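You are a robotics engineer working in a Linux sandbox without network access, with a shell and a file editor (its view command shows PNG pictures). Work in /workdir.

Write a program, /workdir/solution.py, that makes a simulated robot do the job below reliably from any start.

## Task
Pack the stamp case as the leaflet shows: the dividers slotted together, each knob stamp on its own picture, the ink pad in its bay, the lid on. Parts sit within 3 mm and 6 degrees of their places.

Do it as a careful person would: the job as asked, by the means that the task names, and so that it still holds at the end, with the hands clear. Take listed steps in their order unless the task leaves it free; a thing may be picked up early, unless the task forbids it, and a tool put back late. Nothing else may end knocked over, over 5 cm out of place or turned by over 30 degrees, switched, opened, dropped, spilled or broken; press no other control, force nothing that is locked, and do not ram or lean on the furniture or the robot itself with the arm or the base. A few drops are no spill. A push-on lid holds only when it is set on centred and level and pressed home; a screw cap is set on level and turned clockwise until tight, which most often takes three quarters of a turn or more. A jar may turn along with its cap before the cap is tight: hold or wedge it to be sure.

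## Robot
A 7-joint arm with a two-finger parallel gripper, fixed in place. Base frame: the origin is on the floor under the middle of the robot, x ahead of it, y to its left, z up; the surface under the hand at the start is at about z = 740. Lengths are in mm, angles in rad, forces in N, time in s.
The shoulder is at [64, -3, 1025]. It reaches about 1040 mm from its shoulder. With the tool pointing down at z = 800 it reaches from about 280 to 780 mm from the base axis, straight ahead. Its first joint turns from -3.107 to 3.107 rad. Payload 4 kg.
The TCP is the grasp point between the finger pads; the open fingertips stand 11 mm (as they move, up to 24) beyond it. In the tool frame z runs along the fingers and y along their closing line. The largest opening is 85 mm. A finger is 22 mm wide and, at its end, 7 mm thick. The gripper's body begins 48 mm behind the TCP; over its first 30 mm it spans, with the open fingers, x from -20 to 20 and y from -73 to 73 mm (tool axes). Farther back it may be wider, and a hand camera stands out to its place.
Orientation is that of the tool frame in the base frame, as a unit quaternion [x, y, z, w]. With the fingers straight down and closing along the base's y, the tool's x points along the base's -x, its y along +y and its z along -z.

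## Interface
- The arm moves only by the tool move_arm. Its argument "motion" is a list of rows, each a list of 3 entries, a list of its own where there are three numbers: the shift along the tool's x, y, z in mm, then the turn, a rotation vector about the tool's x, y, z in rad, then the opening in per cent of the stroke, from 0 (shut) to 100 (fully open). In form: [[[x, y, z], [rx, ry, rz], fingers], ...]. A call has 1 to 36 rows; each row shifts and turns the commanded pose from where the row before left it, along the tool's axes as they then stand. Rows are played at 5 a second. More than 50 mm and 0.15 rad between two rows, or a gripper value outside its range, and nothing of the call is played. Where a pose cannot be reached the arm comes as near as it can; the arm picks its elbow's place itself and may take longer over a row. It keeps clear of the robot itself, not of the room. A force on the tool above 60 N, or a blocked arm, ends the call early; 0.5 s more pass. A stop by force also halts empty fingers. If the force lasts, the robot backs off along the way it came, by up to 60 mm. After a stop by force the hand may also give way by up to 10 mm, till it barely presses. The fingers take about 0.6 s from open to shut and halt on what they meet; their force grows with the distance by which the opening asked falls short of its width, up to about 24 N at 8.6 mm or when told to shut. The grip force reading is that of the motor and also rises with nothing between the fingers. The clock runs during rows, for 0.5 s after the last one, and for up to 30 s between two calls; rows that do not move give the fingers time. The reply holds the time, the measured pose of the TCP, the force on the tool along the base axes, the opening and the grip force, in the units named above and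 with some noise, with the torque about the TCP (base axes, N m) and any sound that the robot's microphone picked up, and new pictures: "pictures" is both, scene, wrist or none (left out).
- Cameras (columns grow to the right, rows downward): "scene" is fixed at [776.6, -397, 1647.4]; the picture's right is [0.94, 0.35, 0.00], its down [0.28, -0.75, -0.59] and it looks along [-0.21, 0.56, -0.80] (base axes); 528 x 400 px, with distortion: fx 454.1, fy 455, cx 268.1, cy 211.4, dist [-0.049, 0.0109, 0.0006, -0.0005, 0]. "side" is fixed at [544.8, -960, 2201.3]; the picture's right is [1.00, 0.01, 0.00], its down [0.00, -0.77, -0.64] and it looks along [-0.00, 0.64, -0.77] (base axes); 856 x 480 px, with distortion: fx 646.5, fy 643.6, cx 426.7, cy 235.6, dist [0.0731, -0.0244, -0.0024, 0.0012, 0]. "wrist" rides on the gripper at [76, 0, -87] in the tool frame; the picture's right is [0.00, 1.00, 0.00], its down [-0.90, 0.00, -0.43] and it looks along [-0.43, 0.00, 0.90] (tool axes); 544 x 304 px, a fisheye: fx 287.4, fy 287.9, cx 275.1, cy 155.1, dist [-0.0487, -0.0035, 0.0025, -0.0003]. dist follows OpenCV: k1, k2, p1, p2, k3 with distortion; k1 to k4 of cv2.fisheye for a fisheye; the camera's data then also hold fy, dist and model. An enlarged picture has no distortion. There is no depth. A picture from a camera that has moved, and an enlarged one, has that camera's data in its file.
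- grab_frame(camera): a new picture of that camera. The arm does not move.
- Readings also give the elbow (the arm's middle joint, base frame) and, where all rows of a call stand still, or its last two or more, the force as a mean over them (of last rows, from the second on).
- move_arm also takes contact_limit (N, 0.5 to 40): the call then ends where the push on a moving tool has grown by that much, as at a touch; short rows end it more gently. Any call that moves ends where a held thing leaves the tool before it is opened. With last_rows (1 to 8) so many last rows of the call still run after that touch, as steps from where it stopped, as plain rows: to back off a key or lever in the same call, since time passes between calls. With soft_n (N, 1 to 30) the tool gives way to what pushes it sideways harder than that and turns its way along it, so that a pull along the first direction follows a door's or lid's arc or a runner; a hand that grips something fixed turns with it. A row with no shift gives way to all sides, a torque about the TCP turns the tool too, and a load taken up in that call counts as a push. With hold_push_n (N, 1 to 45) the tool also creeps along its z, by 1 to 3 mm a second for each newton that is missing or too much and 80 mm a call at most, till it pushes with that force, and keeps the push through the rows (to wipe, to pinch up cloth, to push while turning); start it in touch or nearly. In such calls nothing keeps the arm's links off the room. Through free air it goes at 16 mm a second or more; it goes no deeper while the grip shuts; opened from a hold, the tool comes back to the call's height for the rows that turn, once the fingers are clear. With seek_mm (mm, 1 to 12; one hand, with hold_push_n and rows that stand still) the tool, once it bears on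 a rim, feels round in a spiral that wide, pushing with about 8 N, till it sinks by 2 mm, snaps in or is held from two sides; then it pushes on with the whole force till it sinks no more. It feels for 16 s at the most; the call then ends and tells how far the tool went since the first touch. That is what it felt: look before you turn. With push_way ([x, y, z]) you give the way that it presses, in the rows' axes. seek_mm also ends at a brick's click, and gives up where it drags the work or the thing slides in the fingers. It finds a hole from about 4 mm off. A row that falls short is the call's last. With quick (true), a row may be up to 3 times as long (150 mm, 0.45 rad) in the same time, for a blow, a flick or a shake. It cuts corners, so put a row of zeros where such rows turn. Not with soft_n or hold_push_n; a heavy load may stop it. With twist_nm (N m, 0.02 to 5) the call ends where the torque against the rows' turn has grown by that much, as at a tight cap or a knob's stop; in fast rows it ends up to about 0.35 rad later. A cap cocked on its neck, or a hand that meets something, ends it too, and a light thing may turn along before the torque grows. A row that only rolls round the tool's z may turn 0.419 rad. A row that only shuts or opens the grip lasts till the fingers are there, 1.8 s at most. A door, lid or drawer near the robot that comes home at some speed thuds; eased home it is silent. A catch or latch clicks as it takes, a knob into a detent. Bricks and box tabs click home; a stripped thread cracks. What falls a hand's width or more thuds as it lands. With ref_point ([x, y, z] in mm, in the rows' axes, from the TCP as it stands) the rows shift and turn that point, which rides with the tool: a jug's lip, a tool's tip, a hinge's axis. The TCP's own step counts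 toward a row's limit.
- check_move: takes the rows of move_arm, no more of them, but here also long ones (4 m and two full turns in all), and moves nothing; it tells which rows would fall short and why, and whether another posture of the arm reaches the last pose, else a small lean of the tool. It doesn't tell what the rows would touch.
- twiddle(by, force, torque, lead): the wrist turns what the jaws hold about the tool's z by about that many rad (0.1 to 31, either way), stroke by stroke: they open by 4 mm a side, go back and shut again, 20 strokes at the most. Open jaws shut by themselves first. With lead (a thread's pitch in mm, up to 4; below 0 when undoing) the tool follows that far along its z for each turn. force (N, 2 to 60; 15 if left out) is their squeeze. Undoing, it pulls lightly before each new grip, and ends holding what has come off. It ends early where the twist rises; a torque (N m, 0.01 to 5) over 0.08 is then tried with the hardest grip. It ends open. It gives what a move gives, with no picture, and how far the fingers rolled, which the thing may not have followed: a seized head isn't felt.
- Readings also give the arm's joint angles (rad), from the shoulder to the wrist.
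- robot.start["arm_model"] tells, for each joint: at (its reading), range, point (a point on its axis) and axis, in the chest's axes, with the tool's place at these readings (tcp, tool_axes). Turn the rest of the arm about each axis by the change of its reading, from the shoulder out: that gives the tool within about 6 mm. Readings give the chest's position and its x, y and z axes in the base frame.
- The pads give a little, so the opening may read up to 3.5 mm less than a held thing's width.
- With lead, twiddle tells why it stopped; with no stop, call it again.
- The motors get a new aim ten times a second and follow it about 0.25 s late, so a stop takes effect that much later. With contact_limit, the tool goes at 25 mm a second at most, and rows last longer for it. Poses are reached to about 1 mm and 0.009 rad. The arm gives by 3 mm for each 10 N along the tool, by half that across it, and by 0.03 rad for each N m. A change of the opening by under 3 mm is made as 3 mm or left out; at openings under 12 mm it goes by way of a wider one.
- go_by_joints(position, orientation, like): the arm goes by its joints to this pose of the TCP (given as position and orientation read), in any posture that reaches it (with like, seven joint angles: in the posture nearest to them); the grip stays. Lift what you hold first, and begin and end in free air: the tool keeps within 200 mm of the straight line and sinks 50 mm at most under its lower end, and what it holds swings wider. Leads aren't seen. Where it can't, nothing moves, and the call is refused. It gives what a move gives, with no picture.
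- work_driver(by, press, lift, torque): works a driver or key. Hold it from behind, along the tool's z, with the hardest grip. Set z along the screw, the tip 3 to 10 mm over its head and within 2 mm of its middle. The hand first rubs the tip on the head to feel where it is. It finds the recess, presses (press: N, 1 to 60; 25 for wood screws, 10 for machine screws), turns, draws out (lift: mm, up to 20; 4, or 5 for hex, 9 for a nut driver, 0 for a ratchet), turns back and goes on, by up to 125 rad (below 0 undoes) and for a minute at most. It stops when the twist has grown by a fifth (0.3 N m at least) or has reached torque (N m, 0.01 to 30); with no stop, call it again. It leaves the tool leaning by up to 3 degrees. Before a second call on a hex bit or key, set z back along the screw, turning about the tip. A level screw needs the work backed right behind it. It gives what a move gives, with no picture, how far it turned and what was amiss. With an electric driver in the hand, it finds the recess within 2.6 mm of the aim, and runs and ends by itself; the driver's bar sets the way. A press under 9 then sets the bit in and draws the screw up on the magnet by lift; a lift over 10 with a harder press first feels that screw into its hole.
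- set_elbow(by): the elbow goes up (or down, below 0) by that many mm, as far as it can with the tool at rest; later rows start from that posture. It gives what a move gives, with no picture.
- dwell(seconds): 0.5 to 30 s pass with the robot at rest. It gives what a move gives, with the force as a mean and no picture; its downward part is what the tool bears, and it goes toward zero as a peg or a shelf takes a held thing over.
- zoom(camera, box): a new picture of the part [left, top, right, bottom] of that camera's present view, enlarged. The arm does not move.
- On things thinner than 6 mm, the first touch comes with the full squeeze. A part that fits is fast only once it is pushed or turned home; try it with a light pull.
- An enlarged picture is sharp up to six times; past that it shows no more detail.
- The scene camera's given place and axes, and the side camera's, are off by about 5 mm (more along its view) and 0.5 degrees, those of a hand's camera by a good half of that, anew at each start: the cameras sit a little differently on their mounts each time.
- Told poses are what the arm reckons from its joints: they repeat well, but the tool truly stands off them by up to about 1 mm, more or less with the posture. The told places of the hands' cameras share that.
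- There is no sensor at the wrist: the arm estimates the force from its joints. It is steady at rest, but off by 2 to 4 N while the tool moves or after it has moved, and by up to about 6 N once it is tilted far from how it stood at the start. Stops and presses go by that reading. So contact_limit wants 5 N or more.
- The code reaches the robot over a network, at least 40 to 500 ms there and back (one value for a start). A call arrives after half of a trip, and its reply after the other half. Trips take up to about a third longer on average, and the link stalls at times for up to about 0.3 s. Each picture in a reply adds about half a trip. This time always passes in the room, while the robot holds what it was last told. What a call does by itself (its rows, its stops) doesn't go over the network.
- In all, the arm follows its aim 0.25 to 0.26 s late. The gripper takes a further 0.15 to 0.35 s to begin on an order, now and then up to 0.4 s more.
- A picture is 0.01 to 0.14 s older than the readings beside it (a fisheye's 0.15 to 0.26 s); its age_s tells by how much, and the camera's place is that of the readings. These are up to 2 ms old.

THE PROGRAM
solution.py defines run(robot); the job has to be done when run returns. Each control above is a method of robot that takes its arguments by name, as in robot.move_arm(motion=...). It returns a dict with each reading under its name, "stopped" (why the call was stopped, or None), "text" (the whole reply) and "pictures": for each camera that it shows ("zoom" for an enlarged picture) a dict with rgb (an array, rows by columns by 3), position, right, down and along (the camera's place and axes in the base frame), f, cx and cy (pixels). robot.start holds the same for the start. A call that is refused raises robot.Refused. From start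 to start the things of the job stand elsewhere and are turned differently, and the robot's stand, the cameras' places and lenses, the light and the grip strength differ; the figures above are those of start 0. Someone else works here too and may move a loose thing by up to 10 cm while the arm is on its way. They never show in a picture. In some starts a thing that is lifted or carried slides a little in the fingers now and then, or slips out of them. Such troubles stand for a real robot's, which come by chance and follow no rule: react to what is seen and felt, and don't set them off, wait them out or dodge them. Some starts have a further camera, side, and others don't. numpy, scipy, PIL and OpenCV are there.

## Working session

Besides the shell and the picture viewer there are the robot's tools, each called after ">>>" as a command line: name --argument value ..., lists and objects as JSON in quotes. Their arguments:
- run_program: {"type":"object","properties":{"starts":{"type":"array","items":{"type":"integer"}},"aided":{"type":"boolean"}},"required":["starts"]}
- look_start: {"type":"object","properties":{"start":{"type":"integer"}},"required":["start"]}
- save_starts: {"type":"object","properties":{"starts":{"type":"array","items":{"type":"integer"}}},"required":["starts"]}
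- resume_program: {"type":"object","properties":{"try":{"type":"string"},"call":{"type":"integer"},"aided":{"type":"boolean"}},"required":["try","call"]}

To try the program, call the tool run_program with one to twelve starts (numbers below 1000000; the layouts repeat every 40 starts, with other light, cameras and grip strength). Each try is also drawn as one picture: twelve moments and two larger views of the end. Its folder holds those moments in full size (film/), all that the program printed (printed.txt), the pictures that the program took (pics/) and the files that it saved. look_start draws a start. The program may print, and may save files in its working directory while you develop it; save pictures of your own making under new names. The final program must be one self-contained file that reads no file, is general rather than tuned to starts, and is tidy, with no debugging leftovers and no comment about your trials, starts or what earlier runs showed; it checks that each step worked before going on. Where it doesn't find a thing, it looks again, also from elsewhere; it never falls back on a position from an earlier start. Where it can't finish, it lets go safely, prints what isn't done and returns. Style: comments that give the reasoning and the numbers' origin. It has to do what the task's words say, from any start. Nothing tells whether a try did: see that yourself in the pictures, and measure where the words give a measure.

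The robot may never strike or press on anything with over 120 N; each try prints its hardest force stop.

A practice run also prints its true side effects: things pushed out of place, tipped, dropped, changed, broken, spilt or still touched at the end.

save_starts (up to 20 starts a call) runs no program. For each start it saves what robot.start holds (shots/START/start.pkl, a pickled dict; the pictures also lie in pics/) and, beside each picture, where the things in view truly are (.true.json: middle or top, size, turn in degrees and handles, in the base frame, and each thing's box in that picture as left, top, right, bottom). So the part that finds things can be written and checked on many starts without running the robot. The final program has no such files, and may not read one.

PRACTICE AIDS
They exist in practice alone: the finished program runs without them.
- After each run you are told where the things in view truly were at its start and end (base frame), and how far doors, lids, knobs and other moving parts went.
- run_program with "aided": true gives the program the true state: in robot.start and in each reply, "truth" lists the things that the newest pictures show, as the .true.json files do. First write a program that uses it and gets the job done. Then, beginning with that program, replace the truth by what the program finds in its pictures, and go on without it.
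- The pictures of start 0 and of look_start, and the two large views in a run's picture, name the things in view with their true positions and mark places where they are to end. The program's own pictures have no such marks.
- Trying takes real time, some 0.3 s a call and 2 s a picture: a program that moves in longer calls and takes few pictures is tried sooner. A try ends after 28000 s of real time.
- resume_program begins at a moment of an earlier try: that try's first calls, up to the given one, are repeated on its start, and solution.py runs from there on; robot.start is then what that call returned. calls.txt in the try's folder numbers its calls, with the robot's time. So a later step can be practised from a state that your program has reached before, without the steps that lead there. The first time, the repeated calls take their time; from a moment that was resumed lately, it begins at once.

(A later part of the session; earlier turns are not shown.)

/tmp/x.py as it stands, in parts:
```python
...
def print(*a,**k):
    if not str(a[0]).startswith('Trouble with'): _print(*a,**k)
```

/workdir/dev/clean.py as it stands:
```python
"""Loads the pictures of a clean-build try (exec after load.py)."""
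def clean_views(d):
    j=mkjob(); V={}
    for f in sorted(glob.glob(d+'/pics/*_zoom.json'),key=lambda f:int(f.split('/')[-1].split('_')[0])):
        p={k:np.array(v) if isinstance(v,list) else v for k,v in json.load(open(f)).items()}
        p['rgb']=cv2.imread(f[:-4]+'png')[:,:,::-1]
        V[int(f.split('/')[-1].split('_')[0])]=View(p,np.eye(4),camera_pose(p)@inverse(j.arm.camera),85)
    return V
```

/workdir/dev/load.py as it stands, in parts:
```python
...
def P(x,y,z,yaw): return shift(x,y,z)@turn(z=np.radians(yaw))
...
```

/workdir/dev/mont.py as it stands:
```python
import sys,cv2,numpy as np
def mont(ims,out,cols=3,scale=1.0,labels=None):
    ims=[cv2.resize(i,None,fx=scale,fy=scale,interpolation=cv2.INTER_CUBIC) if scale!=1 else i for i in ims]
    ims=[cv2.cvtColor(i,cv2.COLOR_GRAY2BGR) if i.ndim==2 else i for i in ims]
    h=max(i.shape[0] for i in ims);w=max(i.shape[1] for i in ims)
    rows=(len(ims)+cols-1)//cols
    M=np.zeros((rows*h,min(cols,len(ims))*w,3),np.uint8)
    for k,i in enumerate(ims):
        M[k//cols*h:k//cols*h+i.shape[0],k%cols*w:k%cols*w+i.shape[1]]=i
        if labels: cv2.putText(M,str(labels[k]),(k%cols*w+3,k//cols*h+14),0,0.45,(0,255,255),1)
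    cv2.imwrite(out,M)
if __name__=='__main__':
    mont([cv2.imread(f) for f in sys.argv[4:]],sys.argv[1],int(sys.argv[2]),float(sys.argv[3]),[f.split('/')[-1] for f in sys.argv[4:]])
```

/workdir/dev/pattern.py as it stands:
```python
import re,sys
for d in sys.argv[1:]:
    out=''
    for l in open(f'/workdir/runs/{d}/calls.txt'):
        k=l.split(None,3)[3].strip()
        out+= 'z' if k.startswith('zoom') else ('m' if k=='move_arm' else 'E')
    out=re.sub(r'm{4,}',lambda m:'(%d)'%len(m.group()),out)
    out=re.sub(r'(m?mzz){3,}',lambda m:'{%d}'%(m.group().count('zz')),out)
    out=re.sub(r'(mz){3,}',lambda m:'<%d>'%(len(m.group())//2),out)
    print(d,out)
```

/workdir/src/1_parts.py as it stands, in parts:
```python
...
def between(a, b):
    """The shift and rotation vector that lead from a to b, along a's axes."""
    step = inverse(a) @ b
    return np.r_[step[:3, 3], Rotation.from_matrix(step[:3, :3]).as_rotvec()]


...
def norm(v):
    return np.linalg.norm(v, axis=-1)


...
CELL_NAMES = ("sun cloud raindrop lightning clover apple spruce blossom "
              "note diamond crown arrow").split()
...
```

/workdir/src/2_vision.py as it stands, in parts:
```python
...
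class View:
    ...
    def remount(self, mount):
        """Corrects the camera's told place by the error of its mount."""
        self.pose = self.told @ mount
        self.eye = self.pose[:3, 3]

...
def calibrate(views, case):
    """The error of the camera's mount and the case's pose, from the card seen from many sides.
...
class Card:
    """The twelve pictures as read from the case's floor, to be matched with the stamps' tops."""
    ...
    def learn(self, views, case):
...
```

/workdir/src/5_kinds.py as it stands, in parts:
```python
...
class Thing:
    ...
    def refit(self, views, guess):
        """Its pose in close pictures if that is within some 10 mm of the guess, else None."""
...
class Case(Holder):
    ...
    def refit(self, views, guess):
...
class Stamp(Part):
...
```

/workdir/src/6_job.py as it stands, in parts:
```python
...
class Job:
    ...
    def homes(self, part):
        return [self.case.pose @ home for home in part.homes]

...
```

View /workdir/v/a.jpg

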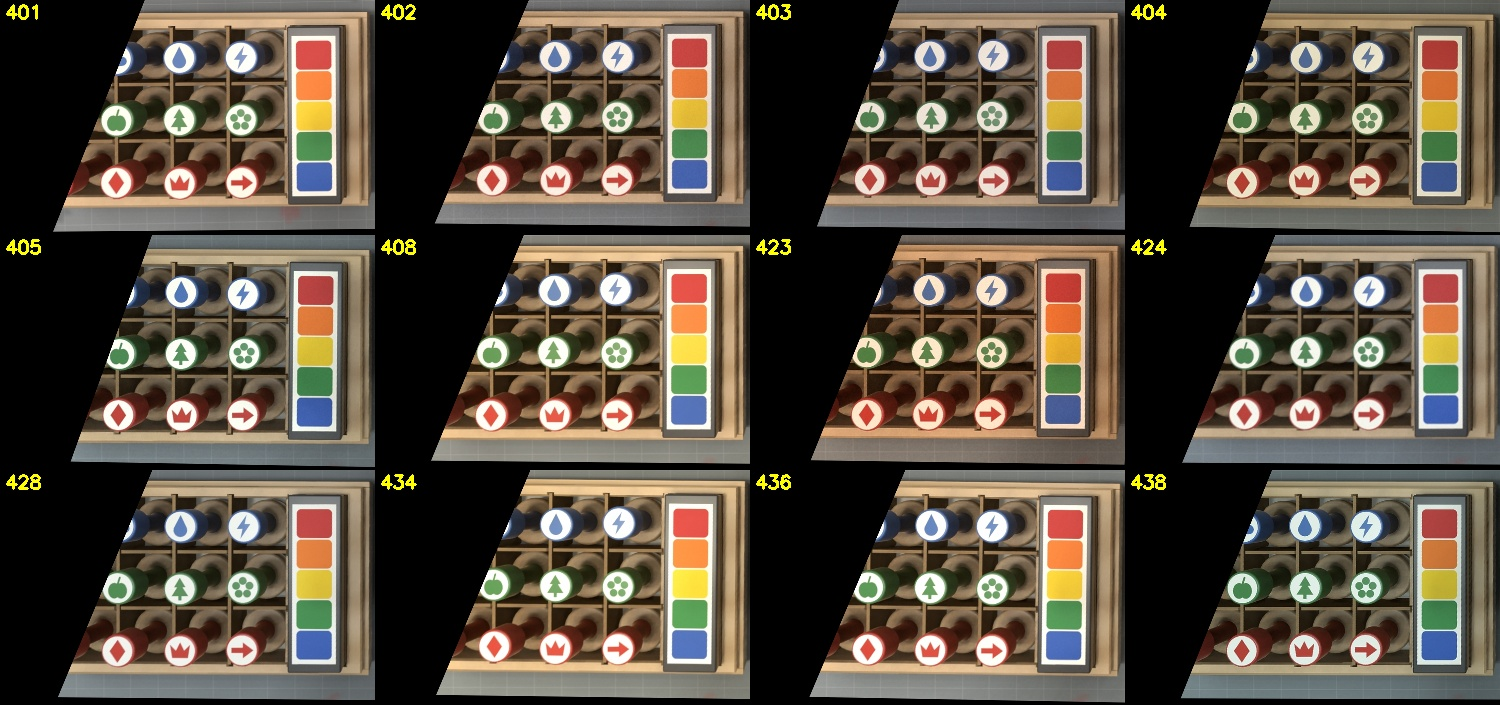

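View /workdir/v/b.jpg

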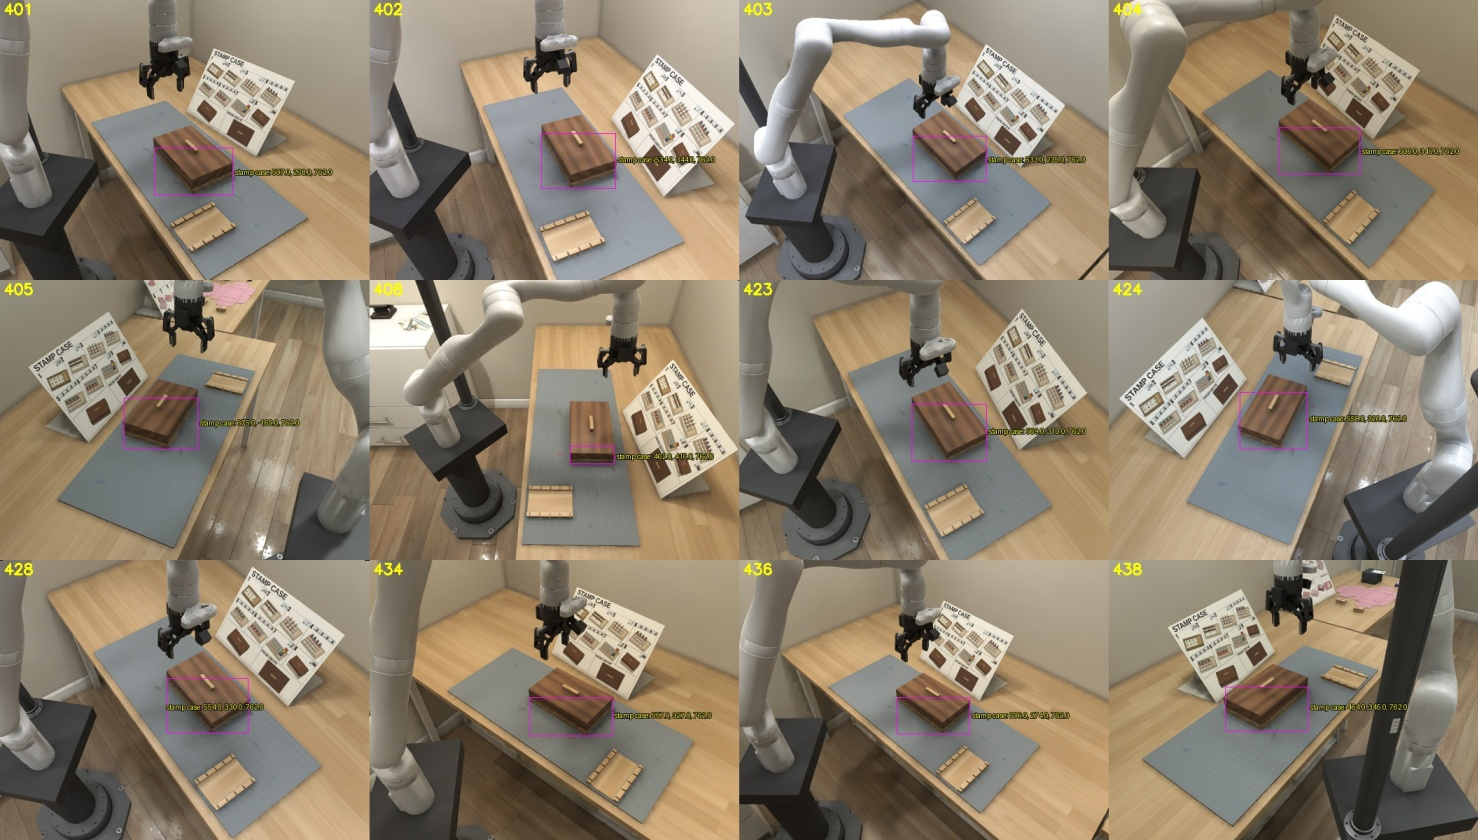

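```bash
cd /workdir && cat > /tmp/f.py <<'E'
exec(open('/workdir/dev/load.py').read()); exec(open('/workdir/dev/clean.py').read())
T={401:(507,268,-45.6),402:(534,344,-46),403:(633,239,-46),404:(606,345,-45),405:(675,-169,-89),408:(462,416,-46.5),423:(569,310,-45),424:(558,320,-44.5),428:(554,330,-44.5),434:(557,327,-46),436:(606,274,-45),438:(464,345,-45)}
for s,(x,y,a) in T.items():
    V=list(clean_views(f'runs/044_start{s}').values()); case=P(x,y,747,a)
    mount,c0,_=calibrate(V[14:22],calibrate(V[14:22],case)[1])
    for v in V: v.remount(mount)
    card=Card(); card.learn(V[14:22],c0); out=[]
    for cell in [10,11]+{424:[6],428:[8]}.get(s,[]):
        st=Stamp(cell,card); home=case@st.homes[0]; k=-9-2*(11-cell)
        p=st.refit([V[k],V[k-1],V[k-2]],home); d=between(home,p)
        out.append('%s %.1f mm %.1f deg'%(CELL_NAMES[cell],norm(d[:2]),np.degrees(d[5])))
    print(s,'; '.join(out))
E
python /tmp/f.py; python - <<'E'
import re,glob
for d in sorted(glob.glob('/workdir/runs/044_*')):
    s=''.join('z' if 'zoom' in l else 'm' for l in open(d+'/calls.txt'))
    print(d[-3:], 'insertion tries beyond 18:', len(re.findall(r'zzm{4,}',s))-18, end=' | ')
E
```

```text
401 crown 0.9 mm 0.3 deg; arrow 1.0 mm 0.4 deg
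402 crown 0.9 mm -0.2 deg; arrow 0.4 mm 1.0 deg
403 crown 1.2 mm -0.2 deg; arrow 1.8 mm -0.0 deg
404 crown 0.3 mm -1.0 deg; arrow 1.0 mm 0.2 deg
405 crown 1.9 mm 0.5 deg; arrow 0.6 mm -0.0 deg
408 crown 0.1 mm 1.1 deg; arrow 0.3 mm 1.0 deg
423 crown 1.1 mm -0.0 deg; arrow 1.4 mm -0.1 deg
424 crown 0.8 mm 1.0 deg; arrow 0.8 mm -0.0 deg; spruce 0.4 mm -0.1 deg
428 crown 1.1 mm 0.4 deg; arrow 0.3 mm -0.3 deg; note 0.1 mm -1.0 deg
434 crown 1.0 mm -1.0 deg; arrow 1.2 mm 0.9 deg
436 crown 1.4 mm 0.2 deg; arrow 1.4 mm -1.0 deg
438 crown 0.8 mm 0.4 deg; arrow 1.0 mm -0.0 deg
401 insertion tries beyond 18: 1 | 402 insertion tries beyond 18: 1 | 403 insertion tries beyond 18: 0 | 404 insertion tries beyond 18: 0 | 405 insertion tries beyond 18: 0 | 408 insertion tries beyond 18: 0 | 423 insertion tries beyond 18: 0 | 424 insertion tries beyond 18: 0 | 428 insertion tries beyond 18: 0 | 434 insertion tries beyond 18: 0 | 436 insertion tries beyond 18: 0 | 438 insertion tries beyond 18: 0 | 
```

```bash
cd /workdir && python dev/pattern.py 044_start401 044_start402 | cut -c1-200; cmp solution.py runs/044_start438/solution.py && echo "solution.py is the file that was run"
```

```text
044_start401 E<11>mmzmzm<5>m<9>m<7>m<6>mmz(5)zz(10)zmzz<4>mmz(5)zz(9)zmzzmzm<3>mmz(6)zz(6)zz(6)zmzz<4>mmz(6)zz(6)zmzz<4>mmz(5)zz(7)zmzzmzmzzmzmzzmzmz(7)zz(6)zzmzmz(5)zz(7)zzmzmz(6)zz(7)zzmzmmz(7)zz(6)
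044_start402 E<11>m<12>m<17>mmz(6)zz(15)zmzz<4>mmmz(6)zz(12)zmzz<4>mmz(6)zz(9)zz(15)zmzzm<4>mmz(7)zz(11)zmzzmzm<3>mmz(6)zz(6)zmzzmzmzzmzmzzmmzmmEz(5)zz(8)zzmzmz(6)zz(9)zzmzmz(5)zz(6)zzmzmEz(5)zz(8)zzm
solution.py is the file that was run
```

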